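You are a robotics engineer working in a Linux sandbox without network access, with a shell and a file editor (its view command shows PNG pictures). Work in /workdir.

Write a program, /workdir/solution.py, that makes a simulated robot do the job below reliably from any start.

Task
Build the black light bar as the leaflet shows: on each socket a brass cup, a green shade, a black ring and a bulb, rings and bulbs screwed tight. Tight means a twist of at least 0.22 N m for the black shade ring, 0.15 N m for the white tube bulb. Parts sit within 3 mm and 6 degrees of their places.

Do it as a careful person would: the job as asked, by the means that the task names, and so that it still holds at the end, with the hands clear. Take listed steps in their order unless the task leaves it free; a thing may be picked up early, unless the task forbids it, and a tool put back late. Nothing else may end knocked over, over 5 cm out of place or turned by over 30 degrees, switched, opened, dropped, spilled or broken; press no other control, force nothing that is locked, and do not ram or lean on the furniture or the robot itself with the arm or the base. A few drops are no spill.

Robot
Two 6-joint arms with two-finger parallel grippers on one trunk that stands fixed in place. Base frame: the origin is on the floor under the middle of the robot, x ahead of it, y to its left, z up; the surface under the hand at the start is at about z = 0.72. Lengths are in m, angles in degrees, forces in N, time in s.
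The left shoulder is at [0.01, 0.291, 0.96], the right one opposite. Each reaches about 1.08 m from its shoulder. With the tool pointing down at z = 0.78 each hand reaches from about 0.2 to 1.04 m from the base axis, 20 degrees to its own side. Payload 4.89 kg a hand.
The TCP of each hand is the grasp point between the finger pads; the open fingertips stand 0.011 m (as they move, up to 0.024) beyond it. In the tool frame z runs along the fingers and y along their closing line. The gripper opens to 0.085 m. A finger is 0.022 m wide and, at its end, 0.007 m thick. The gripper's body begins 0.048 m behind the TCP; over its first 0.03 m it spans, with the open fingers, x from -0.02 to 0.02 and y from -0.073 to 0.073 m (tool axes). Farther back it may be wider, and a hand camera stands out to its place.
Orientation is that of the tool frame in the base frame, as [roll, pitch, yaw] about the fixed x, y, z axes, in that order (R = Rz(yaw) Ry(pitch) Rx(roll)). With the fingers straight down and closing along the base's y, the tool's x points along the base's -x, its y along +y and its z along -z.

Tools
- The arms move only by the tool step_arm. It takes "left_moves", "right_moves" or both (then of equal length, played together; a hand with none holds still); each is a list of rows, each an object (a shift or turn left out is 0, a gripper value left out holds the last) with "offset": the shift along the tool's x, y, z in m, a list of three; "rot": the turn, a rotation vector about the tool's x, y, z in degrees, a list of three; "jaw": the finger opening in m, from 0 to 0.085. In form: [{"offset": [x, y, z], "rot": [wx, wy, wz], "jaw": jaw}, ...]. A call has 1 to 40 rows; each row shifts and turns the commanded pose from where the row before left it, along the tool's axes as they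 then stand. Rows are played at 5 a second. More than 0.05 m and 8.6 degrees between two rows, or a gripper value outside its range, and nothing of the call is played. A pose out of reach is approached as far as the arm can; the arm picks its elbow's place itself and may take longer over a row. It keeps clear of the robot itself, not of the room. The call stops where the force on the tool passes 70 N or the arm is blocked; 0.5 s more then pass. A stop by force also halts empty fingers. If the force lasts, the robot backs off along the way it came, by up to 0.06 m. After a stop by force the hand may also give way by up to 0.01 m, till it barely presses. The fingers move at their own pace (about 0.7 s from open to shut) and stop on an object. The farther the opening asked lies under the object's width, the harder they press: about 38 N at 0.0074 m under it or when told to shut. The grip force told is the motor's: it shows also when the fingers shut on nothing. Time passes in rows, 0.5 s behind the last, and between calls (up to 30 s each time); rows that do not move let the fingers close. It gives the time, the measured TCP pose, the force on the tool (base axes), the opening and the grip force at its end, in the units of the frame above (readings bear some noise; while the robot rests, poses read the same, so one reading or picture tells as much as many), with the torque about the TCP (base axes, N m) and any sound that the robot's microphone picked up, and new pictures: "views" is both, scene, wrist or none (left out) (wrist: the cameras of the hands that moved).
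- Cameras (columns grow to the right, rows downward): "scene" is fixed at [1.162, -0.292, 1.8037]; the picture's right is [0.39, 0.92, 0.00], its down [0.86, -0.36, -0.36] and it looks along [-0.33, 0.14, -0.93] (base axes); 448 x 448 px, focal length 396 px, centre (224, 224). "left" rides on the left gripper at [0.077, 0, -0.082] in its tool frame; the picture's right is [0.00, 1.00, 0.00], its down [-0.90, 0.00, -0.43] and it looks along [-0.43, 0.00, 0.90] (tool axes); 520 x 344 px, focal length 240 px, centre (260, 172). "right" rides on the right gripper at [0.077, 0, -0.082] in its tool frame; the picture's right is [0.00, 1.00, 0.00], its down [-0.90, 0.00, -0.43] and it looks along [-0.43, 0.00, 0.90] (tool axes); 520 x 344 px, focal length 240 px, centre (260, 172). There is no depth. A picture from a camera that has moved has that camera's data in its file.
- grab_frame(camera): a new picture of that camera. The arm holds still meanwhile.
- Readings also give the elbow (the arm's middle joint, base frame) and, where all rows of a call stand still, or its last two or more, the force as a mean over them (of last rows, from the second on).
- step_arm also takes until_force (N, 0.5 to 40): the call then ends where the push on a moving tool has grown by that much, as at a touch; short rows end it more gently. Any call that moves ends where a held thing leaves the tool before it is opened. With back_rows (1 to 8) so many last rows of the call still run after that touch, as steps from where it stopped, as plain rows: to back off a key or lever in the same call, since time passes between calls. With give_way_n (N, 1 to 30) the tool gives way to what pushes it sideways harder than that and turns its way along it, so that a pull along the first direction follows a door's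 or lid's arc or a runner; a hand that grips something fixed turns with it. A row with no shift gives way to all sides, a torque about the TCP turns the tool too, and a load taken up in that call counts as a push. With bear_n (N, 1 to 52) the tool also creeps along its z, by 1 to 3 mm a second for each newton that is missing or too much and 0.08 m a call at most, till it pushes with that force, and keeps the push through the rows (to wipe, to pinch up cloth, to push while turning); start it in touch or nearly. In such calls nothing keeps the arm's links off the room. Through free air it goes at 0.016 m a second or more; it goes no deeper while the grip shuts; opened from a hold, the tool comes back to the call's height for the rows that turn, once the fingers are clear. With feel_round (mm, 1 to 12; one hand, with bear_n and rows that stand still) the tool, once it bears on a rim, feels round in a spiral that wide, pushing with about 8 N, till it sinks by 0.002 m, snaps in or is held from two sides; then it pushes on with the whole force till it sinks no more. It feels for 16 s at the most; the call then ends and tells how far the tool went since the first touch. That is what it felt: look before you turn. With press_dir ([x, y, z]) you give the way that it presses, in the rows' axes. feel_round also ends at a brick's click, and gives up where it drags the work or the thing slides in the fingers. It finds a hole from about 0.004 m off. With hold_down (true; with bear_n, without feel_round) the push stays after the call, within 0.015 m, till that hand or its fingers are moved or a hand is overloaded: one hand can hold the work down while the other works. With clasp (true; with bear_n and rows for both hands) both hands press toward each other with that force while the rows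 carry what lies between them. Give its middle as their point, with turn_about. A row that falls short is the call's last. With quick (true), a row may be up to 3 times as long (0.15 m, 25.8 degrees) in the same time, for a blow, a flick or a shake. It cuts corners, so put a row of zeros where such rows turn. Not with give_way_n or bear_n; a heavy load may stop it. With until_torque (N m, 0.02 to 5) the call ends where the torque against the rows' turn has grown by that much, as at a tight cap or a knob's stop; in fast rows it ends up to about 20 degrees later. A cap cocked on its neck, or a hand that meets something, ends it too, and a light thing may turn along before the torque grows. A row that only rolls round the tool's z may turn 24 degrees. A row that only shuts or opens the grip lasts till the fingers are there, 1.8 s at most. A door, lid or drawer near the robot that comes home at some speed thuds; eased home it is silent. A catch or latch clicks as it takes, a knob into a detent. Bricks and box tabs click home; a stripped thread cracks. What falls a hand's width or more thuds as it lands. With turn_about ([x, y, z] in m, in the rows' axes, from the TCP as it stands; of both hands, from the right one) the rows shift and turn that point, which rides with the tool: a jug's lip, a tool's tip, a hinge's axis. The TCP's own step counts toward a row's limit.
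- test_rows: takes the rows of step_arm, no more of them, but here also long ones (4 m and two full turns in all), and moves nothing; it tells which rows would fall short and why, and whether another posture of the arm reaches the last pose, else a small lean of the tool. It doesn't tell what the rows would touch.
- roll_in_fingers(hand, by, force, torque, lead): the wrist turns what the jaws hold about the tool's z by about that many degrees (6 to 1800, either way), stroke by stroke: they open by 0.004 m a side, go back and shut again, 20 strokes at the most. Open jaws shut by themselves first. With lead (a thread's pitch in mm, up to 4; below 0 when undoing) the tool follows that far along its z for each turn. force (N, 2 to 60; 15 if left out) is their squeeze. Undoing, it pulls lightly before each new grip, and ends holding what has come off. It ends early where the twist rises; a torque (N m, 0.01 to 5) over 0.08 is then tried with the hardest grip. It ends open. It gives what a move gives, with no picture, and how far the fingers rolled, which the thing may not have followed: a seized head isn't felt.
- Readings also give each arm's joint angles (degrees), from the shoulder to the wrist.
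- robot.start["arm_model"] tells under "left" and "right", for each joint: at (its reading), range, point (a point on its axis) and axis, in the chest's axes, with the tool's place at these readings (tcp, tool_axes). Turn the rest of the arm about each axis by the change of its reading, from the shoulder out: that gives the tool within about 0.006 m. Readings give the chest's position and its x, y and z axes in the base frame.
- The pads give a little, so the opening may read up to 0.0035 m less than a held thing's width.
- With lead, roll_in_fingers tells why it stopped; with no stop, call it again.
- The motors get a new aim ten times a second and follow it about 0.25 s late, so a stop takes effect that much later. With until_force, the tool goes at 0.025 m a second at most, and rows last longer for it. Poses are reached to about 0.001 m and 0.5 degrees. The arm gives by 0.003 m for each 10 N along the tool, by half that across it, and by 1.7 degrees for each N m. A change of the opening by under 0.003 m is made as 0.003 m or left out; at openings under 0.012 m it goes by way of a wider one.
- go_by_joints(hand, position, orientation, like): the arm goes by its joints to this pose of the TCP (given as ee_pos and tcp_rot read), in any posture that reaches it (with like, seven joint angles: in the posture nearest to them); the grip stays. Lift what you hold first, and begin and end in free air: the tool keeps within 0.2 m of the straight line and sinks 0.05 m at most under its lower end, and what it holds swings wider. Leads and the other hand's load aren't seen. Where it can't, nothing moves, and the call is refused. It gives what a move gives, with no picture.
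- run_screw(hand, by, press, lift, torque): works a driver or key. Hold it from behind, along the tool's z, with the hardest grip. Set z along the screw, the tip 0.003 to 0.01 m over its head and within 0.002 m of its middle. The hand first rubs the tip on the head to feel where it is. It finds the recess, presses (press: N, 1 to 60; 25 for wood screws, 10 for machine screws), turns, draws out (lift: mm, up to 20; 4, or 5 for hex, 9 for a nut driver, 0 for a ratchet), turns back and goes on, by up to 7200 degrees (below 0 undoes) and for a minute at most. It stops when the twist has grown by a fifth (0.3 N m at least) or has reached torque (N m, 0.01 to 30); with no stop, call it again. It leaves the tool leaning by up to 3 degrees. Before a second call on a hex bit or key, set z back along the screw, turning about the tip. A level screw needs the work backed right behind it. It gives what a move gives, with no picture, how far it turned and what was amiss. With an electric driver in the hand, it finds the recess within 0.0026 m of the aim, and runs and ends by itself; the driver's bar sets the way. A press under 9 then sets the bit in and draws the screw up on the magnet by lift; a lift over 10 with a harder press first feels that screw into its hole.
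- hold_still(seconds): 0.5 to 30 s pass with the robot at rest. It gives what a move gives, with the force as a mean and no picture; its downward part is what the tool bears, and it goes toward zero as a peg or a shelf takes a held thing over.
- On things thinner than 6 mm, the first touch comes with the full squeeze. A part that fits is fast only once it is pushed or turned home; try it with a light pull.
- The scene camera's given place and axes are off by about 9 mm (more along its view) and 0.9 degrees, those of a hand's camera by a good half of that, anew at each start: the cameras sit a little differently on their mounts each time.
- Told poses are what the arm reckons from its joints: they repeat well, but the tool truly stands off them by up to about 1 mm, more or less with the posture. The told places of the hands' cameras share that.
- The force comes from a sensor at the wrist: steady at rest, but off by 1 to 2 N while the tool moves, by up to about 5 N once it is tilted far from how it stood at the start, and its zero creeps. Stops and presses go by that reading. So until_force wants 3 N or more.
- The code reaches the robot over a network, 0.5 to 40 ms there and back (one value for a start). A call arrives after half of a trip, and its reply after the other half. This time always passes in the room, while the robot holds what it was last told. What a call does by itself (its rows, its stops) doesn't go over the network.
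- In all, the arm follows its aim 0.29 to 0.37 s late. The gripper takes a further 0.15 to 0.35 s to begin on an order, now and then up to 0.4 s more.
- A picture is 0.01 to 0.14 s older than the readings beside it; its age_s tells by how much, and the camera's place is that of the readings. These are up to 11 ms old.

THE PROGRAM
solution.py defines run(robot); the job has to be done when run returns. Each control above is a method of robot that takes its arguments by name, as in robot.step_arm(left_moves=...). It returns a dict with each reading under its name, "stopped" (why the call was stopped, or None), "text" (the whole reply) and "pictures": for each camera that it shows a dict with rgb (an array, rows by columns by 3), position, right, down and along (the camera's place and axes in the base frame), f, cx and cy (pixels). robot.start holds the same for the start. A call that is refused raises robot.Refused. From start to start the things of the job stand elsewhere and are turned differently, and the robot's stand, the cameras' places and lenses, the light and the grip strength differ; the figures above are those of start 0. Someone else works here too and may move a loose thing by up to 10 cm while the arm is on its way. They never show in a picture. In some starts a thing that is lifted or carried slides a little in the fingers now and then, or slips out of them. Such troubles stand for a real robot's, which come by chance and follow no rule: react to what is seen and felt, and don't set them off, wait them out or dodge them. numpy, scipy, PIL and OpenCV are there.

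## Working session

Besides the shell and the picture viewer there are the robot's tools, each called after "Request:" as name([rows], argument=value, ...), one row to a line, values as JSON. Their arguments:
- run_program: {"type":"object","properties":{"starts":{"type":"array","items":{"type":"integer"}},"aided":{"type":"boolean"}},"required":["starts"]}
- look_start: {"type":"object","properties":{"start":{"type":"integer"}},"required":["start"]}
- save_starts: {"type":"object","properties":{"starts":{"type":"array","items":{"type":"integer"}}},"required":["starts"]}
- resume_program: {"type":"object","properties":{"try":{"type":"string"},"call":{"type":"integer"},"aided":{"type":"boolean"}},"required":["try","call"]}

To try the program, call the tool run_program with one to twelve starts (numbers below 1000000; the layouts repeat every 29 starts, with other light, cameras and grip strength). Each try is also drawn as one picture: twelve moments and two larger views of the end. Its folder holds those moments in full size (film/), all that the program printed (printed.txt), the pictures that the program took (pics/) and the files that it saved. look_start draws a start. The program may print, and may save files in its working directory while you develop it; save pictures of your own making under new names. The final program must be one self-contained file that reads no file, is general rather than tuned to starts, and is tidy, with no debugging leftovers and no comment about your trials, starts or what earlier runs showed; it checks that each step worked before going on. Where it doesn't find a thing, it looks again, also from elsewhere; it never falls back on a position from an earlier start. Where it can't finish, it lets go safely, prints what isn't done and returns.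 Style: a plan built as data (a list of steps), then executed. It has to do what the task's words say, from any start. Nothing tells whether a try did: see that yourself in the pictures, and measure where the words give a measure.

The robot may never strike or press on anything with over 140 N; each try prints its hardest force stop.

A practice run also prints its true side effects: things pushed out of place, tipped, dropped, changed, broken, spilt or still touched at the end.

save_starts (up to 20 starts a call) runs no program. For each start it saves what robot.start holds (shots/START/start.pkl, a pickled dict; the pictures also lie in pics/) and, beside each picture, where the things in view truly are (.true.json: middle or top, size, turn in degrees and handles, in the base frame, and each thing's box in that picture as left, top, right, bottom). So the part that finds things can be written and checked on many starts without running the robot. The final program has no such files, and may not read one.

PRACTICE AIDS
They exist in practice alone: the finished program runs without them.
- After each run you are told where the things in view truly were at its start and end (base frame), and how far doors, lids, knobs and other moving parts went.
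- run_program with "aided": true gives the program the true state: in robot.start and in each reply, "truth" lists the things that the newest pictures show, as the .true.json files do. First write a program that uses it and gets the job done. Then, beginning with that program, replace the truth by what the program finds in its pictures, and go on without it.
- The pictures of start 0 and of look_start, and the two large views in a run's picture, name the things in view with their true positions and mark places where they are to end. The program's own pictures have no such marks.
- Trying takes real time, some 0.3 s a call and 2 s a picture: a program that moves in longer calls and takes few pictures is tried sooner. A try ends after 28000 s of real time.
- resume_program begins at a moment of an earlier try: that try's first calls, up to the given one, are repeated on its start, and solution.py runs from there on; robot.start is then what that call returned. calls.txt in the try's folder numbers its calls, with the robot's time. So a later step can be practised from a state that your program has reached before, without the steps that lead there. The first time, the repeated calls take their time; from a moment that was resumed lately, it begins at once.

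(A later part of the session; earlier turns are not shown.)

```bash
cd /workdir && cat src/c_plan.py
```

```text
# ------------------------------------------------------------------ grasp planning

class Part(NamedTuple):
    """How a part is held and where it ends. Heights are those of its foot over the table."""
    width: float        # across the grip
    set_down: float     # where it comes to rest when put on its socket
    home: float         # where it is when the job is done
    pitch: float = 0.0  # of its thread, in mm
    twist: float = 0.0  # that it is tightened with, in N m

    @property
    def thread(self):
        """The turn that takes it from where it is set down to where it is home."""
        return (self.set_down - self.home) / self.pitch * 360_000


PARTS = {
    "cup": Part(0.054, 0.025, 0.025),
    "shade": Part(0.005, 0.051, 0.051),
    "ring": Part(0.0545, 0.063, 0.054, 3.0, 0.42),
    "bulb": Part(0.045, 0.0625, 0.0525, 3.6, 0.32),
}
SCREWING = {"ring": 0.0075, "bulb": 0.054}   # the fingertips' height over the part's foot
BULB_BASE = 0.026                            # the width of a bulb's screw base
WALL_GRIP = 0.0435                           # how much narrower a cup or a ring is when held by its wall
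GRIP_SLACK = 0.0038                          # how far the opening may differ from the width of what it holds
SEAT_SLACK = 0.005                           # how far a height that is seen or felt may be off
STROKE_START = -60                           # the wrist's roll where screwing begins
STAGING = 2.5                                # what a stop on the table is reckoned to cost
HOVER = 0.085
SPINS = turn(Z, np.arange(0, 360, 6.0))


class Grasp(NamedTuple):
    pose: np.ndarray    # of the tool, in the part's frame
    width: float        # of what is between the fingers
    opening: float      # on the way there
    cost: float
    sets: bool          # whether a part that is held so can be set on a socket


def grip_pose(width, pitch, height, depth, side=0.0):
    """The tool, pitched about its closing line, with its fingertips this far past a point of the part."""
    return shift((0, side, height)) @ turn(Y, 180 + pitch) @ shift((depth - finger_tip(width)) * Z)


def grasps(kind, pose):
    """The ways to hold a part that rests in this pose, best first, each good at any spin about its axis."""
    part, upright, found = PARTS[kind], pose[2, 2] > 0.8, []

    def add(cost, *grip, width=part.width):
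        held = grip_pose(width, *grip)
        for play, extra in ((0.0155, 0.0), (0.008, 0.6))[:1 if kind == "shade" else 2]:
            found.append(Grasp(held, width, width + play, cost + extra, held[2, 2] < -0.4 and width == part.width))

    if kind == "shade":
        for pitch, side in product((0, -12, 12, -24, 24), (0.061, -0.061)):
            add(abs(pitch) / 20, pitch, 0.037, 0.009, side)
    elif upright and kind == "bulb":
        for pitch in (36, -36, 43, -43, 50, -50, 57):       # steep enough to lay it down with
            add((abs(pitch) - 36) / 50, pitch, 0.072, 0.011)
    elif upright:
        for pitch in range(-42, 43, 7):
            lean, depth = np.radians(abs(pitch)), 0.0075 if abs(pitch) > 25 else 0.014 if kind == "cup" else 0.009
            tips = 0.0052 if kind == "cup" else 0.0032
            add((pitch / 25) ** 2 + abs(pitch) / 50, pitch, tips + depth * np.cos(lean) + 0.011 * np.sin(lean), depth)
        for pitch, sign in product(range(27, 46, 3), (1, -1)):      # by the rim or the wall, to gain reach
            rim = sign * pitch, 2 * KINDS[kind].middle, 0.005
            add(pitch / 10 + 1, *rim)
            for side in (0.0215, -0.0215):
                add(pitch / 10 + 4, *rim, side, width=part.width - WALL_GRIP)
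    else:
        pitches = (36, 43, 50, 57, 64, 72, 81, 90, 102, 114, 124, 133, 142)
        for pitch, sign, depth in product(pitches, (1, -1), (0.011, 0.0045)):
            cost = 0.3 * (sign < 0) + 0.8 * (depth < 0.01)
            if kind == "bulb":
                add(cost, sign * pitch, 0.068, depth)
                add(cost + 0.3, sign * pitch, 0.056, depth)
                add(cost + 0.9, sign * pitch, 0.078, depth)
                add(cost + 2.0, sign * pitch, 0.013, depth, width=BULB_BASE)
            else:
                add(cost, sign * pitch, KINDS[kind].middle, depth)
    return sorted(found, key=lambda grasp: grasp.cost)


def way_out(tools):
    """The steepest way up that keeps a part between the fingers."""
    closing = tools[..., :3, 1]
    return unit(Z - closing * closing[..., 2:])


def table_tracks(tools):
    """Tool poses on the way between a part on the table and the hover over it."""
    return np.stack([shift(way_out(tools) * rise) @ tools for rise in (0, 0.02, 0.045, HOVER)], 1)


def socket_tracks(kind, tools):
    """Tool poses on the way between a part set down on its socket and the hover over it."""
    top = SOCKET_TOP - PARTS[kind].set_down + 0.015
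    return np.stack([shift(rise * Z) @ tools for rise in (0, top / 2, top)], 1)


def release_opening(kind):
    return PARTS[kind].width + 0.009


class Move(NamedTuple):
    """One carry: who takes what how, and where the tool is at the pick and at the set-down."""
    cost: float
    arm: Arm
    thing: Thing
    grasp: Grasp
    pick: np.ndarray
    drop: np.ndarray
    socket: int = None


def cheapest(moves):
    return min((move for move in moves if move and np.isfinite(move.cost)), key=lambda move: move.cost, default=None)


class Planner:
    """Chooses carries and screwing postures that are in reach and clear of everything."""

    def __init__(self, room):
        self.room = room

    def picks(self, arm, poses, grasp, without):
        """For each pose of a part on the table: the cost of taking it with this grasp, and the tool's pose."""
        tools = poses[:, None] @ SPINS @ grasp.pose
        cost = np.where((tools[..., 2, 2] < -0.5) & (np.abs(tools[..., 2, 1]) < 0.62), 5 * tools[..., 2, 1] ** 2, np.inf)
        able = np.isfinite(cost)
        cost[able] += self.room.strain(arm, table_tracks(tools[able]), hand_balls(grasp.opening), without)
        best = np.arange(len(poses)), cost.argmin(1)
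        return cost[best] + grasp.cost, tools[best]

    def pick(self, arm, thing, grasp):
        cost, tools = self.picks(arm, thing.pose[None], grasp, (thing,))
        return cost[0], tools[0]

    def set_on(self, arm, thing, hold, socket, like=None):
        """The cost and the tool's pose for setting a part on a socket, the tool being at hold in the part's frame."""
        tools = self.room.seat(socket, PARTS[thing.kind].set_down) @ SPINS @ hold
        cost = self.room.strain(arm, socket_tracks(thing.kind, tools), hand_balls(release_opening(thing.kind)), (thing,))
        if like is not None:
            cost += np.array([gap(like, tool)[1] for tool in tools]) / 60
        return cost.min(), tools[cost.argmin()]

    def best_socket(self, arm, thing, hold, sockets):
        """Of these sockets the easiest, the tool's pose there, and the mean cost of all; None if none is in reach."""
        options = [(*self.set_on(arm, thing, hold, socket), socket) for socket in sockets]
        cost, drop, socket = min(options, key=lambda option: option[0], default=(np.inf, None, None))
        if np.isfinite(cost):
            return socket, drop, max(cost, np.mean([min(option[0], 2 * STAGING) for option in options]))
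        return None

    def direct(self, thing, sockets):
        """The best single carry of a part to one of these sockets, with a grasp that suits the others too; or None."""
        best = None
        for grasp in grasps(thing.kind, thing.pose):
            if best and grasp.cost > best.cost:
                break
            for arm in self.room.arms if grasp.sets else ():
                taking, pick = self.pick(arm, thing, grasp)
                goal = np.isfinite(taking) and self.best_socket(arm, thing, grasp.pose, sockets)
                if goal:
                    socket, drop, setting = goal
                    best = cheapest([best, Move(taking + setting, arm, thing, grasp, pick, drop, socket)])
        return best

    def free_rests(self, thing, count=40):
        """Poses in which a part could rest on open places of the table."""
        spots, others = self.room.spots, self.room.without(thing) + self.room.bounds
        room = np.min([other.distance(spots + (TABLE + 0.015) * Z) for other in others], axis=0)
        chosen = []
        for index in np.argsort(-room):
            if room[index] > KINDS[thing.kind].size + 0.01 and len(chosen) < count:
                if all(np.linalg.norm(spots[index] - spot) > 0.055 for spot in chosen):
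                    chosen.append(spots[index])
        return (shift(np.reshape(chosen, (-1, 1, 3))) @ usual_rests(thing.kind)).reshape(-1, 4, 4)

    def onward(self, thing, rests, sockets):
        """What it would cost to bring a part from each of these resting poses to one of the sockets."""
        cost = np.full(len(rests), np.inf)
        for arm in self.room.arms if len(rests) else ():
            ways = [(self.best_socket(arm, thing, grasp.pose, sockets), grasp) for grasp in grasps(thing.kind, rests[0])
                    if grasp.sets and grasp.cost < 0.7]
            ways = [(goal[2], grasp) for goal, grasp in ways if goal]
            for setting, grasp in sorted(ways, key=lambda way: way[0] + way[1].cost)[:4]:
                cost = np.minimum(cost, setting + self.picks(arm, rests, grasp, (thing,))[0])
        return cost

    def aside(self, thing, sockets=(), later=None):
        """The best carry of a part to another place on the table, from where it can later go to one of the sockets."""
        rests, moves = self.free_rests(thing), []
        extra = np.linalg.norm(rests[:, :3, 3] - thing.middle, axis=1)
        if sockets:
            extra += (later or self).onward(thing, rests, sockets)
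        best = np.argsort(extra)[:min(np.isfinite(extra).sum(), 150)]
        for arm in self.room.arms if len(best) else ():
            ways = [(*self.pick(arm, thing, grasp), grasp) for grasp in grasps(thing.kind, thing.pose)]
            for taking, pick, grasp in sorted(ways, key=lambda way: way[0])[:8]:
                if np.isfinite(taking):
                    cost, drops = self.picks(arm, rests[best], grasp, (thing,))
                    cost += extra[best] - grasp.cost
                    moves.append(Move(STAGING + taking + cost.min(), arm, thing, grasp, pick, drops[cost.argmin()]))
        return cheapest(moves)

    def shared_out(self, parts, sockets):
        """Share the parts out among the sockets at the least cost: each with its socket and its carry, if it has one."""
        moves = {(part, socket): self.direct(part, [socket]) for part in parts for socket in sockets}
        cost = {key: min(move.cost, 2 * STAGING) if move else 2 * STAGING for key, move in moves.items()}
        order = min(permutations(sockets, len(parts)), key=lambda order: sum(cost[key] for key in zip(parts, order)))
        return [(part, [socket], moves[part, socket]) for part, socket in zip(parts, order)]

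    def next_move(self, kind):
        """The next carry that brings a part of this kind nearer to a socket. One that sits wrongly comes first."""
        room = self.room
        parts = [part for part in room.loose(kind) if part.socket is not None][:1] or room.loose(kind)
        if not parts:
            raise Trouble(f"a {kind} is missing")
        if kind == "bulb":      # which socket's thread takes a bulb shows only when it is set in
            options = [(part, room.open_to(part), self.direct(part, room.open_to(part))) for part in parts]
        else:
            options = self.shared_out(parts, room.open_to(parts[0]))
        for part, sockets, move in sorted(options, key=lambda option: option[2].cost if option[2] else np.inf):
            if not move or move.cost > STAGING + 1:
                move = cheapest([move, self.aside(part, sockets)])
            if move:
                return move
        move = cheapest(self.aside(other) for other in room.on_table()
                        if any(0 < np.linalg.norm(other.middle - part.middle) < 0.12 for part in parts))
        if not move:
            raise Trouble(f"no {kind} can be reached")
        return move

    def early_move(self):
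        """A carry that takes a part from where the shades, once they are on, would bar the way to it; or None."""
        room = copy(self.room)
        room.things = [thing for thing in room.things if thing.kind != "shade"]
        room.things += [Thing("shade", room.seat(socket, PARTS["shade"].home)) for socket in range(len(SOCKETS))]
        later, parts = Planner(room), room.loose("ring") + room.loose("bulb")
        for part in parts:
            cost = np.inf
            for grasp, arm in product(grasps(part.kind, part.pose), room.arms):
                if cost > STAGING:
                    cost = min(cost, later.picks(arm, part.pose[None], grasp, parts)[0][0] - grasp.cost / 2)
            move = self.aside(part, [1], later) if cost > STAGING else None
            if move and move.cost < cost + 2 * STAGING:
                return move
        return None

    def over_socket(self, thing, arms):
        """The arm and the tool's pose for screwing a part: along its axis, or leaning a little to gain reach."""
        part, height, options = PARTS[thing.kind], thing.pose[2, 3] - self.room.bar.pose[2, 3], []
        for arm in arms:
            hand = hand_balls(part.width + 0.008)
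            tool = self.room.seat(thing.socket, height) @ grip_pose(part.width, 0, SCREWING[thing.kind], 0)
            outward = unit((tool[:3, 3] - arm.base) * (1, 1, 0))
            for lean in (0, 1.5, 3, 4.5, 6):
                tools = about(tool[:3, 3], turn(np.cross(outward, Z), lean)) @ tool @ SPINS
                tracks = np.stack([shift(rise * Z) @ tools for rise in (part.home - height, 0, 0.035)], 1)
                joints = arm.joints(tracks)
                if arm.in_range(joints).all(-1).any():
                    roll = joints[:, 0, 5]
                    cost = self.room.strain(arm, tracks[np.abs(roll) < 130], hand, (thing,)).max()
                    options.append((cost + lean / 2, arm, tools[np.abs(roll - STROKE_START).argmin()]))
        cost, arm, tool = min(options, key=lambda option: option[0], default=(np.inf, None, None))
        if not np.isfinite(cost):
            raise Trouble(f"the {thing.kind} on socket {thing.socket + 1} can't be reached from above")
        return arm, tool

    def kept(self, move, before):
        """The same carry for a part that has turned out to be a little off its former pose, or None if it won't do."""
        thing, hand = move.thing, hand_balls(move.grasp.opening)
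        pick = thing.pose @ np.linalg.inv(before) @ move.pick
        strain = self.room.strain(move.arm, table_tracks(pick[None]), hand, (thing,))[0]
        return move._replace(pick=pick) if strain < move.cost + 1 else None

    def set_down(self, arm, thing, holds):
        """The tool's pose for laying a held part on the table near by, by the first of these holds that allows it."""
        rests = self.free_rests(thing)
        for grasp in holds:
            cost, tools = self.picks(arm, rests, grasp, (thing,))
            if np.isfinite(cost).any():
                return tools[(cost + 3 * np.linalg.norm(rests[:, :3, 3] - thing.middle, axis=1)).argmin()]
        raise Trouble(f"there is no place to put the {thing.kind} down")

    def viewpoints(self, hand, target, distance):
        """Tool poses, well clear of everything, from which a hand's camera looks at a point; and their costs."""
        leans = np.array([turn(Y, 180 + pitch) @ turn(X, roll) for pitch in (-20, 0, 20, 40) for roll in (-20, 0, 20)])
        tools = (SPINS[::3, None] @ leans).reshape(-1, 4, 4)
        tools = shift(target - tools[:, :3, :3] @ place(hand.camera, distance * Z)) @ tools
        tools = tools[(tools @ hand.camera)[:, 2, 2] < -0.72]
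        cost = self.room.strain(hand.arm, tools[:, None], hand.balls())
        tools, cost = tools[np.isfinite(cost)], cost[np.isfinite(cost)]
        roomy = self.room.clearance(hand.arm, hand.arm.joints(tools), hand.balls()) > 0.029
        return tools[roomy], cost[roomy]

    def vantage(self, hands, target, distance=0.3, unlike=None):
        """The hand and the tool's pose for an easy slanting view of a point, unlike a given view if need be; or None."""
        views = []
        for hand in hands:
            for tool, cost in zip(*self.viewpoints(hand, target, distance)):
                sight = (tool @ hand.camera)[:3, 2]
                cost += abs(angle(sight, -Z) - 25) / 40 - (angle(sight, target - unlike.eye) / 40 if unlike else 0)
                views.append((cost, hand, tool))
        return min(views, key=lambda view: view[0])[1:] if views else None

    def calibration_views(self, hand):
        """Tool poses that show the sockets from near and far, and from directions as different as may be."""
        tops = np.array([self.room.seat(socket, SOCKET_TOP + 0.003)[:3, 3] for socket in range(len(SOCKETS))])
        chosen = []
        for socket, distance in ((0, 0.2), (2, 0.2), (1, 0.2), (0, 0.32), (2, 0.32), (1, 0.32), (1, 0.26)):
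            tools, cost = self.viewpoints(hand, tops[socket], distance)
            hidden = np.array([(~hand.sight(tool).shows(tops, self.room.all("leaflet"))).sum() for tool in tools])
            novelty = np.array([min([gap(other, tool)[1] for other in chosen] + [90]) for tool in tools])
            if (hidden < 2).any():
                chosen.append(tools[np.where(hidden < 2, np.sqrt(novelty) - cost - hidden, -np.inf).argmax()])
        return sorted(chosen, key=lambda tool: hand.arm.joints(tool)[5])

    def peek(self, hand, hover, merit):
        """Of the free poses round about the hover, the one that has the most merit and isn't far off."""
        tools = shift([away * way + up * Z for away in (0.03, 0.06, 0.09) for up in (0.01, 0.04, 0.07)
                       for way in spokes(np.arange(8) * np.pi / 4)]) @ hover
        joints = hand.arm.joints(tools)
        able = hand.arm.in_range(joints)
        able[able] = self.room.clearance(hand.arm, joints[able], hand.balls(), (hand.held,)) > 0.008
        return max(tools[able], key=lambda tool: merit(tool) - 2 * gap(tool, hover)[0], default=hover)

    def part_view(self, hand, hover, thing):
        """The hover over a part or, if the fingers hide much of the part there, a pose near it."""
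        def merit(tool):
            return hand.sight(tool).share(thing, self.room.things)

        tool = self.peek(hand, hover, merit)
        return tool if merit(hover) < 0.7 * merit(tool) else hover

    def socket_view(self, hand, hover, socket):
        """A pose near the hover from which the camera sees the socket past the part in the hand."""
        def merit(tool):
            held = Thing(hand.held.kind, tool @ np.linalg.inv(hand.hold))
            return hand.sight(tool).shows(rim, others + [held], 0.002).mean()

        rim = place(self.room.seat(socket, SOCKET_TOP), 0.019 * spokes(np.arange(12) * np.pi / 6))
        others = [thing for thing in self.room.without(hand.held) if thing.kind != "bar"]
        return self.peek(hand, hover, merit)
```

```bash
cd /workdir && cat src/d_vision.py src/e_hand.py
```

```text
# -------------------------------------------------------------------------- vision

# Agreements between a thing and a picture: worth a closer look, there, well fitted, and beyond doubt.
LIKELY, SEEN, GOOD, SURE = 0.36, 0.48, 0.62, 0.74
SIGHT = 0.95    # the depth up to which things are sought in a picture


@dataclass(eq=False)
class Mount:
    """How a camera truly sits, in the frame in which it is told to sit."""
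    pose: np.ndarray

    @property
    def middle(self):
        return np.zeros(3)


class Match(NamedTuple):
    """Edge points of a thing, in its own frame, and the lines in a picture on which they were seen."""
    view: "View"
    thing: Thing
    points: np.ndarray
    pixels: np.ndarray
    normals: np.ndarray
    weights: np.ndarray

    def misses(self):
        return ((self.view.pixels(place(self.thing.pose, self.points)) - self.pixels) * self.normals).sum(1)


class View:
    """A picture, the camera that took it, and balls round the parts of the robot that may be in the way."""

    def __init__(self, picture, mount, shields):
        self.told = frame(np.stack([picture[name] for name in ("right", "down", "along")], 1), picture["position"])
        self.mount, self.shields = mount, shields
        self.focal, self.centre = picture["f"], np.array([picture["cx"], picture["cy"]]) - 0.5
        self.rgb = cv2.GaussianBlur(np.asarray(picture["rgb"], np.float32), (0, 0), 0.6)

    @property
    def pose(self):
        return self.told @ self.mount.pose

    @property
    def eye(self):
        return self.pose[:3, 3]

    def pixels(self, points):
        seen = local(self.pose, points)
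        return seen[..., :2] / np.maximum(seen[..., 2:], 1e-3) * self.focal + self.centre

    def scale(self, point):
        """Pixels to the metre at a point."""
        return self.focal / max(local(self.pose, point)[2], 0.03)

    def close_to(self, thing):
        return self.scale(thing.middle) > 600

    def sample(self, image, pixels):
        return cv2.remap(image, pixels.astype(np.float32), None, cv2.INTER_LINEAR, borderMode=cv2.BORDER_REPLICATE)

    def frames(self, pixels):
        return ((pixels > 2) & (pixels < np.array(self.rgb.shape[1::-1]) - 3)).all(-1)

    def shows(self, points, things, margin=-0.0004):
        """Which points are in the picture and hidden neither by the robot nor by one of the things."""
        free = self.frames(self.pixels(points))
        away = np.linalg.norm(points - self.eye, axis=1)
        rays = (points - self.eye) / away[:, None]
        for centres, radii, solid in [(*self.shields, None)] + [(t.middle[None], KINDS[t.kind].size, t) for t in things]:
            along = rays @ (centres - self.eye).T
            beside = ((centres - self.eye) ** 2).sum(1) - along ** 2
            if solid is None:
                free &= ~((beside < (radii + margin) ** 2) & (along > 0) & (along < away[:, None])).any(1)
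                continue
            crossing = np.flatnonzero(free & (beside[:, 0] < (radii + margin) ** 2) & (along[:, 0] - radii < away))
            depths = np.minimum(along[crossing] + np.linspace(-radii, radii, 90), away[crossing, None] - 0.002)
            free[crossing] = solid.distance(self.eye + depths[..., None] * rays[crossing, None]).min(1) > margin
        return free

    def edges(self, thing, things):
        edges = thing.edges(self.eye)
        return edges.only(self.shows(edges.points, {thing, *things}))

    def share(self, thing, things):
        """The share of a thing's edges that the picture has in it."""
        return len(self.edges(thing, things).points) / len(thing.edges(self.eye).points)

    def match(self, thing, things, reach):
        """Seek each visible edge point of a thing this many pixels to either side of where it should be."""
        points, runs, outs, cues = self.edges(thing, things)
        if not len(points):
            return Match(self, thing, points, np.zeros((0, 2)), np.zeros((0, 2)), np.zeros(0))
        pixels = self.pixels(points)
        normals = unit(self.pixels(points + 1e-4 * runs) - pixels)[:, ::-1] * (1, -1)
        normals *= np.sign(((self.pixels(points + 1e-4 * outs) - pixels) * normals).sum(1))[:, None]
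        offsets = np.arange(-reach - 1.5, reach + 1.6, 0.5)
        across = pixels[:, None] + offsets[:, None] * normals[:, None]
        profile = sum(self.sample(self.rgb, across + side * normals[:, None, ::-1] * (1, -1)) for side in (-1, 0, 1)) / 3
        step = (profile[:, :-4] - profile[:, 4:]) / (profile.mean((1, 2), keepdims=True) + 12)
        step = np.where(cues.any(1)[:, None], np.einsum("nmc,nc->nm", step, cues), np.abs(step).mean(2))
        before, here, after, offsets = step[:, :-2], step[:, 1:-1], step[:, 2:], offsets[3:-3]
        peaks = np.where((here >= before) & (here > after), here, 0)
        best = np.arange(len(points)), (np.tanh(peaks / 0.4) * np.exp(-(offsets / reach) ** 2 / 2)).argmax(1)
        fine = (before - after)[best] / np.minimum(4 * (before + after - 2 * here)[best], -1e-6)
        found = pixels + (offsets[best[1]] + np.clip(fine, -0.25, 0.25))[:, None] * normals
        weights = np.clip((peaks[best] - 0.03) / 0.12, 0, 1)
        return Match(self, thing, local(thing.pose, points), found, normals, weights)

    def agreement(self, thing, things, least=0.25):
        """The share of a thing's visible edges that the picture bears out; lower where less than the least share shows.

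        A dim thing is judged by its shading as well or, from afar, by that alone."""
        shares = [self.likeness(thing, things, np.zeros((1, 3)))[0]] if thing.dim else []
        if not thing.dim or self.close_to(thing):
            match = self.match(thing, things, 2)
            slack = max(0.8, 0.0009 * self.scale(thing.middle))
            borne = np.minimum(2 * match.weights, 1) * np.exp(-(match.misses() / slack) ** 2 / 2)
            shares.append(borne.sum() / max(len(borne), least * len(thing.edges(self.eye).points)))
        return float(np.mean(shares))

    def shading(self, thing):
        """Points on and around a black thing, and how dark each is, as a log, for three amounts of gloss on its top."""
        size, ahead = KINDS[thing.kind].size, unit(thing.middle - self.eye)
        disc = patch((0, 0), 1.5 * size, size / 8)
        disc = disc[np.linalg.norm(disc, axis=1) < 1.5 * size]
        rays = unit(place(shift(thing.middle) @ swing(Z, ahead), disc) - self.eye)
        depths = np.linalg.norm(thing.middle - self.eye) + np.linspace(-size, size, 60)
        along = self.eye + depths[:, None] * rays[:, None]
        inside = thing.distance(along) < 0.0003
        hit, surface = inside.any(1), along[np.arange(len(rays)), inside.argmax(1)]
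        lit = hit & (thing.distance(surface + 0.002 * Z) > 0.0007)
        ground = self.eye + rays * (TABLE - self.eye[2]) / np.minimum(rays[:, 2:], -0.1)
        beside = np.maximum(np.linalg.norm((ground - thing.middle)[:, :2], axis=1) - 0.8 * size, 0)
        shade = np.where(hit, 1.5, 0.75 * np.exp(-beside / 0.008))
        return np.where(hit[:, None], surface, ground), np.where(lit[:, None], (0.1, 0.35, 0.7), shade[:, None])

    def likeness(self, thing, things, offsets, thin=1):
        """How much the picture is like the shading of a black thing that is shifted by each of the offsets, from 0 to 1."""
        points, tones = (column[::thin] for column in self.shading(thing))
        if things:
            shown = self.shows(points, [other for other in things if other is not thing], 0.006)
            if shown.mean() < 0.4 or not (tones[shown, -1] > 0.4).any():
                return np.zeros(len(offsets))
            points, tones = points[shown], tones[shown]
        pixels = self.pixels(points + offsets[:, None])
        logs = np.log(self.sample(self.rgb, pixels) + 8)
        slopes = np.linalg.qr(np.c_[np.ones(len(tones)), pixels[0]])[0]
        light, shades = (rows - rows @ slopes @ slopes.T for rows in (logs.mean(2), tones.T))
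        contrast = -light @ shades.T / (shades ** 2).sum(1)
        explained = ((unit(light) @ unit(shades).T) ** 2 * np.clip(contrast / 0.5, 0, 1)).max(1)
        warmth = (logs[..., 0] - logs[..., 2])[:, tones[:, -1] > 0.4].mean(1)
        return explained * np.clip((0.3 - warmth) / 0.15, 0, 1) * self.frames(pixels).mean(1)

    def search(self, kind, rests, spots, count):
        """The poses, each a resting pose shifted to one of the spots, at which a thing's edges stand out most."""
        sort = KINDS[kind]
        middles = spots + place(rests[0], sort.middle * Z)
        spots = spots[self.shows(middles, []) & (local(self.pose, middles)[:, 2] < SIGHT)]
        if not len(spots):
            return []
        span = np.linalg.norm(self.eye - (spots.mean(0) + TABLE * Z))
        logs = np.log(cv2.GaussianBlur(self.rgb, (0, 0), max(0.3, 0.3 * sort.grid * self.focal / span)) + 12)
        tiles = np.unique(np.floor((spots - spots.min(0)) / (0.2 * span)), axis=0, return_inverse=True)[1].ravel()
        scores = np.zeros((len(spots), len(rests)))
        for tile, (index, rest) in product(range(tiles.max() + 1), enumerate(rests)):
            group = spots[tiles == tile]
            thing = Thing(kind, shift(group.mean(0)) @ rest)
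            if thing.dim:
                scores[tiles == tile, index] = self.likeness(thing, [], group - group.mean(0), thin=3)
                continue
            edges = thing.edges(self.eye)
            edges = edges.only(np.linspace(0, len(edges.points) - 1, 48).astype(int))
            inner, outer = (self.pixels(edges.points + side * sort.grid * edges.outs + (group - group.mean(0))[:, None])
                            for side in (-0.8, 0.8))
            step = self.sample(logs, inner) - self.sample(logs, outer)
            step = np.where(edges.cues.any(1), np.einsum("snc,nc->sn", step, edges.cues), np.abs(step.sum(2)) / 5)
            scores[tiles == tile, index] = (np.tanh(step / 0.2) * self.frames(outer)).mean(1)
        poses, best = [], scores.max(1)
        while len(poses) < count and best.max() > 0.1:
            spot = best.argmax()
            poses.append(shift(spots[spot]) @ rests[scores[spot].argmax()])
            best[np.linalg.norm(spots - spots[spot], axis=1) < 0.5 * sort.size] = 0
        return poses


class Freedom(NamedTuple):
    """How far something may be off: along and about three axes, in metres and degrees."""
    shifts: tuple
    turns: tuple
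    axes: np.ndarray = np.eye(3)


ON_TABLE = Freedom((0.02, 0.02, 0.0001), (0.03, 0.03, 15))
ROUGHLY = Freedom((0.02, 0.02, 0.02), (0.03, 0.03, 15))
NEARLY_FIXED = Freedom((0.004, 0.004, 0.0001), (0.03, 0.03, 0.3))
IN_BLOCK = Freedom((0.003, 0.003, 0.0001), (1, 1, 0.1))
ON_SOCKET = Freedom((0.002, 0.002, 0.01), (4, 4, 0.1))
ANYHOW = Freedom((0.01, 0.01, 0.01), (15, 15, 15))
HAND_CAMERA = Freedom((0.006, 0.006, 0.006), (0.6, 0.6, 0.6))


class Fit:
    """Moves things and camera mounts, within their freedom, until they agree with the edges in pictures."""

    def __init__(self, freedoms):
        self.freedoms = freedoms
        self.slots = {body: slice(6 * index, 6 * index + 6) for index, body in enumerate(freedoms)}
        self.starts = {body: (body.pose, body.middle) for body in freedoms}
        self.spread = np.concatenate([np.r_[f.shifts, np.radians(f.turns)] for f in freedoms.values()])
        self.state = np.zeros(len(self.spread))

    def slopes(self, match):
        """How the misses of a match change with the state."""
        view, thing = match.view, match.thing
        points = place(thing.pose, match.points)
        seen = local(view.pose, points)
        pull = np.c_[match.normals, -(match.normals * seen[:, :2]).sum(1) / seen[:, 2]] * view.focal / seen[:, 2:]
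        slopes = np.zeros((len(points), len(self.state)))
        for body, arms, pulls in ((view.mount, seen, -pull), (thing, points - thing.middle, pull @ view.pose[:3, :3].T)):
            if body in self.slots:
                axes = self.freedoms[body].axes
                slopes[:, self.slots[body]] = np.c_[pulls @ axes, np.cross(arms, pulls) @ axes]
        return slopes * self.spread

    def solve(self, matches, slack):
        """Settle on these matches; one that misses by much more than slack pixels counts for little."""
        for _ in range(4):
            stiffness, load = np.eye(len(self.state)), -self.state
            for match in matches:
                misses, slopes = match.misses(), self.slopes(match)
                weighted = slopes.T * match.weights / (1 + (misses / slack) ** 2)
                stiffness, load = stiffness + weighted @ slopes, load - weighted @ misses
            self.state = self.state + np.linalg.solve(stiffness, load)
            for body, (pose, middle) in self.starts.items():
                offset, spin = (self.state * self.spread)[self.slots[body]].reshape(2, 3) @ self.freedoms[body].axes.T
                body.pose = shift(offset) @ about(middle, frame(Rotation.from_rotvec(spin).as_matrix())) @ pose

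    def run(self, pairs, things, reach):
        """Match and solve in turn on pairs of a view and a thing, from this reach in metres down to a pixel or two."""
        for share in (1.0, 0.6, 0.3, 0.15, 0.0):
            reaches = [max(2.0, np.ceil(share * reach * view.scale(thing.middle))) for view, thing in pairs]
            matches = [view.match(thing, things, pixels) for (view, thing), pixels in zip(pairs, reaches)]
            self.solve(matches, max(reaches) / 4)


def witnesses(views, thing, others):
    """The few views that show the most of a thing, and show it largest."""
    worth = {view: view.share(thing, others) ** 2 * view.scale(thing.middle) for view in views}
    return [view for view in sorted(views, key=worth.get, reverse=True)[:3] if worth[view] >= 0.4 * max(worth.values())]


def accord(views, thing, others, least=0.25):
    return np.mean([view.agreement(thing, others, least) for view in views])


def snap(views, thing, others, freedom, reach):
    """Move a thing to where the views show it, if that is within reach."""
    if thing.dim:
        for step in (reach / 2, reach / 6, reach / 18):
            offsets = patch((0, 0), 2 * step, step)
            likeness = sum(view.likeness(thing, others, offsets) for view in views)
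            thing.pose = shift(offsets[likeness.argmax()] * (likeness.max() > 0)) @ thing.pose
    if not thing.dim or thing.axis[2] < 0.8 or views[0].close_to(thing):
        Fit({thing: freedom}).run([(view, thing) for view in views], others, reach / 3 if thing.dim else reach)


def locate(views, thing, others, freedom, motions, least=0.25, enough=GOOD, toll=0):
    """Fit a thing from where it should be and, till it fits well enough, from after each of these motions.

    Returns the best agreement, less a toll for each metre moved, and its pose; the thing itself stays as it is."""
    best, views = (0.0, thing.pose), witnesses(views, thing, others)
    for motion in [np.eye(4), *motions]:
        if best[0] < enough:
            trial = Thing(thing.kind, motion @ thing.pose)
            snap(views, trial, others, freedom, 0.004)
            merit = accord(views, trial, others, least) - toll * gap(thing.pose, trial.pose)[0]
            best = max(best, (merit, trial.pose), key=lambda pair: pair[0])
    return best


def nudges(*distances):
    """Level shifts to all sides by each of these distances."""
    return shift([way * distance for distance in distances
                  for way in spokes(np.linspace(0, 2 * np.pi, round(distance / 0.001), endpoint=False))])


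def patch(centre, half, step):
    """A square grid of spots on the floor plan."""
    axes = [np.arange(middle - reach, middle + reach + 1e-9, step) for middle, reach in zip(centre[:2], np.broadcast_to(half, 2))]
    return np.stack(np.meshgrid(*axes, [0.0]), -1).reshape(-1, 3)


def overlaps(thing, others):
    if thing.kind not in PARTS:
        return any(other.distance(thing.middle) < 0.01 for other in others)
    centres, radii = thing.balls()
    if thing.kind == "bulb" and thing.axis[2] > 0.8:
        others = [other for other in others if other.kind != "block"]
    return any((other.distance(centres) - 0.3 * radii).min() < 0 or
               np.linalg.norm(other.middle - thing.middle) < 0.02 for other in others)


def distinct(found):
    """Of things with their agreements, the likeliest first, without those that a likelier one leaves no room for."""
    kept = []
    for agreement, thing in sorted(found, key=lambda pair: -pair[0]):
        if not overlaps(thing, [other for _, other in kept]):
            kept.append((agreement, thing))
    return kept


def candidates(views, kind, rests, spots, known, count):
    """Up to count things of a kind that the views may show on these spots, each with its agreement."""
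    found = []
    for view in views:
        for pose in view.search(kind, rests, spots, count + 4):
            thing = Thing(kind, pose)
            if not any(agreement > GOOD and np.linalg.norm(other.middle - thing.middle) < 0.02 for agreement, other in found):
                best = witnesses(views, thing, known)
                snap(best, thing, known, ON_TABLE, 1.5 * KINDS[kind].grid)
                if not overlaps(thing, known):
                    found = distinct(found + [(accord(best, thing, known, 0.6), thing)])
        if sum(agreement > GOOD + 0.04 for agreement, _ in found) >= count:
            break
    return found[:count]


# --------------------------------------------------------------------------- motion

class Rig:
    """The robot's controls and its latest readings."""

    def __init__(self, robot):
        self.robot, self.readings = robot, dict(robot.start)

    def call(self, control, **arguments):
        try:
            reply = getattr(self.robot, control)(**arguments)
        except self.robot.Refused as refusal:
            raise Trouble(f"{control} was refused: {refusal}") from None
        self.readings.update(reply)
        return reply


def eased(length, stride):
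    """Shares of a way at which to put rows so that the hand gathers and loses speed gently."""
    times = np.linspace(0, 1, int(1.5 * length / stride + 2.5 * min(length / stride, 1)) + 2)[1:]
    return times ** 2 * (3 - 2 * times)


def between(start, end, shares):
    spin = Rotation.from_matrix(start[:3, :3].T @ end[:3, :3]).as_rotvec()
    axes = start[:3, :3] @ Rotation.from_rotvec(np.outer(shares, spin)).as_matrix()
    return frame(axes, start[:3, 3] + np.outer(shares, end[:3, 3] - start[:3, 3]))


class Hand:
    """One arm and its gripper: where they are, what they hold, and their moves."""

    STILL = {"offset": [0.0, 0.0, 0.0]}
    TURN_AS_LENGTH = 0.0055   # a degree of turn counts as this much way when rows are spaced

    def __init__(self, rig, room, arm):
        self.rig, self.room, self.arm, self.side = rig, room, arm, arm.side
        self.mount = Mount(np.eye(4))
        self.view = self.camera = None                  # the last view, and the camera's pose in the tool frame
        self.held = self.hold = self.grasp = None       # a part, the tool's pose in its frame, and the grasp

    def reading(self, name):
        return np.array(self.rig.readings[f"{self.side}_{name}"], float)

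    @property
    def pose(self):
        return frame(Rotation.from_euler("xyz", self.reading("tcp_rot"), degrees=True).as_matrix(), self.reading("ee_pos"))

    @property
    def joints(self):
        return self.arm.joints(self.pose)

    @property
    def opening(self):
        return min(float(self.reading("opening")), 0.085)

    def balls(self):
        """Balls round the hand and what it holds, in the tool frame."""
        balls = hand_balls(self.opening)
        if self.held:
            centres, radii = Thing(self.held.kind, np.linalg.inv(self.hold)).balls()
            balls = np.r_[balls, np.c_[centres, radii, np.zeros_like(radii)]]
        return balls

    def play(self, rows, **options):
        """Play rows; returns the last reply, whose stop, if any, is the caller's to judge."""
        for first in range(0, len(rows), 40):
            reply = self.rig.call("step_arm", **{f"{self.side}_moves": rows[first:first + 40]}, **options)
            if reply["stopped"]:
                break
        if self.held:
            self.held.pose = self.pose @ np.linalg.inv(self.hold)
            if "left the tool" in (reply["stopped"] or "") or abs(self.opening - self.grasp.width) > GRIP_SLACK:
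                lost, self.held = self.held, None
                self.room.things.remove(lost)
                raise Trouble(f"the {lost.kind} slipped out of the {self.side} hand")
        return reply

    def follow(self, poses, **options):
        steps = np.linalg.inv(np.r_[self.pose[None], poses[:-1]]) @ poses
        spins = Rotation.from_matrix(steps[:, :3, :3]).as_rotvec(degrees=True)
        reply = self.play([{"offset": step[:3, 3].tolist(), "rot": spin.tolist()} for step, spin in zip(steps, spins)], **options)
        if reply["stopped"] and not options:
            raise Trouble(f"the {self.side} arm stopped: {reply['stopped']}")
        return reply

    def line(self, goal, stride=0.015):
        """Go straight to a pose through free air."""
        length, turned = gap(self.pose, goal)
        self.follow(between(self.pose, goal, eased(length + turned * self.TURN_AS_LENGTH, stride)))

    def feel(self, goal, force):
        """Go slowly and straight toward a pose; returns whether something was touched on the way."""
        count = int(gap(self.pose, goal)[0] / 0.003) + 1
        return bool(self.follow(between(self.pose, goal, np.arange(1, count + 1) / count), until_force=force)["stopped"])

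    def sweep(self, way):
        """Go through joint postures, coming to rest at each."""
        for start, end in zip(way, way[1:]):
            shares = np.linspace(0, 1, 25)
            tools = self.arm.tool(start + shares[:, None] * (end - start))
            gone = np.r_[0, np.cumsum([max(length, turned * self.TURN_AS_LENGTH) for length, turned in map(gap, tools, tools[1:])])]
            if gone[-1] > 1e-4:
                shares = np.interp(eased(gone[-1], 0.028 if self.held else 0.04) * gone[-1], gone, shares)
                self.follow(self.arm.tool(start + shares[:, None] * (end - start)))

    def travel(self, goal):
        """Go to a pose by a way that is clear of everything."""
        try:
            self.sweep(self.room.route(self.arm, self.joints, self.arm.joints(goal), self.balls(), (self.held,)))
            length, turned = gap(self.pose, goal)
            if length > 0.01 or turned > 3:
                raise Trouble(f"the {self.side} arm fell short by {length * 1000:.0f} mm and {turned:.0f} degrees")
        except Trouble:
            self.room.hitches.append(goal)
            raise

    def reach_down(self, goal, thing):
        """Lower the open fingers round a part, ready to stop at a touch."""
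        if self.feel(goal, 7):
            if gap(self.pose, goal)[0] > 0.003:
                self.room.hitches.append(goal)
                raise Trouble(f"the hand met something on the way down to the {thing.kind}")
            self.line(shift(0.001 * way_out(goal)) @ self.pose)

    def park(self):
        if np.abs(self.joints - Arm.PARKED).max() > 2:
            self.travel(self.arm.tool(Arm.PARKED))

    def set_jaw(self, opening):
        if abs(opening - self.opening) > 0.001:
            self.play([{"jaw": float(np.clip(opening, 0, 0.085))}] + [self.STILL] * 4)

    def grip(self, thing, grasp, pick):
        """Shut the fingers firmly on a part and make sure that it is between them."""
        self.set_jaw(grasp.width - 0.014)
        if abs(self.opening - grasp.width) > GRIP_SLACK:
            found = self.opening
            self.set_jaw(grasp.opening)
            raise Trouble(f"the fingers found {found * 1000:.0f} mm where the {thing.kind} should be")
        off_centre = local(self.pose, pick[:3, 3])[1]
        thing.pose = shift(-off_centre * self.pose[:3, 1]) @ thing.pose
        self.held, self.hold, self.grasp = thing, np.linalg.inv(thing.pose) @ self.pose, grasp

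    def release(self, opening):
        self.held = None
        self.set_jaw(opening)

    def shields(self, tool):
        """Balls round what may hide things from the camera: the gripper, its own arm and the other arm."""
        balls = hand_balls(self.opening)
        balls = balls[balls[:, 0] < 0.04]
        own = [column[:Arm.LONG_LINKS] for column in self.arm.balls(self.arm.joints(tool), balls)[:2]]
        pieces = (place(tool, balls[:, :3]), balls[:, 3] + 0.0015), own, self.room.idle[self.side]
        return [np.concatenate(column) for column in zip(*pieces)]

    def look(self):
        picture = self.play([self.STILL] * 2, views="wrist")["pictures"][self.side]
        self.view = View(picture, self.mount, self.shields(self.pose))
        self.camera = np.linalg.inv(self.pose) @ self.view.told
        return self.view

    def sight(self, tool):
        """The geometry of the view that the camera would have with the tool at this pose."""
        view = copy(self.view)
        view.told, view.shields = tool @ self.camera, self.shields(tool)
        return view

    def back_off(self):
        """Rise from wherever the fingers are to where they are over everything on the table."""
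        poses = shift(np.arange(0.005, 0.17, 0.005)[:, None] * way_out(self.pose)) @ self.pose
        poses = poses[(poses[:, 2, 3] < TABLE + 0.2) & np.logical_and.accumulate(self.arm.in_range(self.arm.joints(poses)))]
        if len(poses):
            self.line(poses[-1], 0.008)


def make_way(hands, worker):
    """Only one arm is over the table at a time."""
    for hand in hands:
        if hand is not worker:
            hand.park()
```

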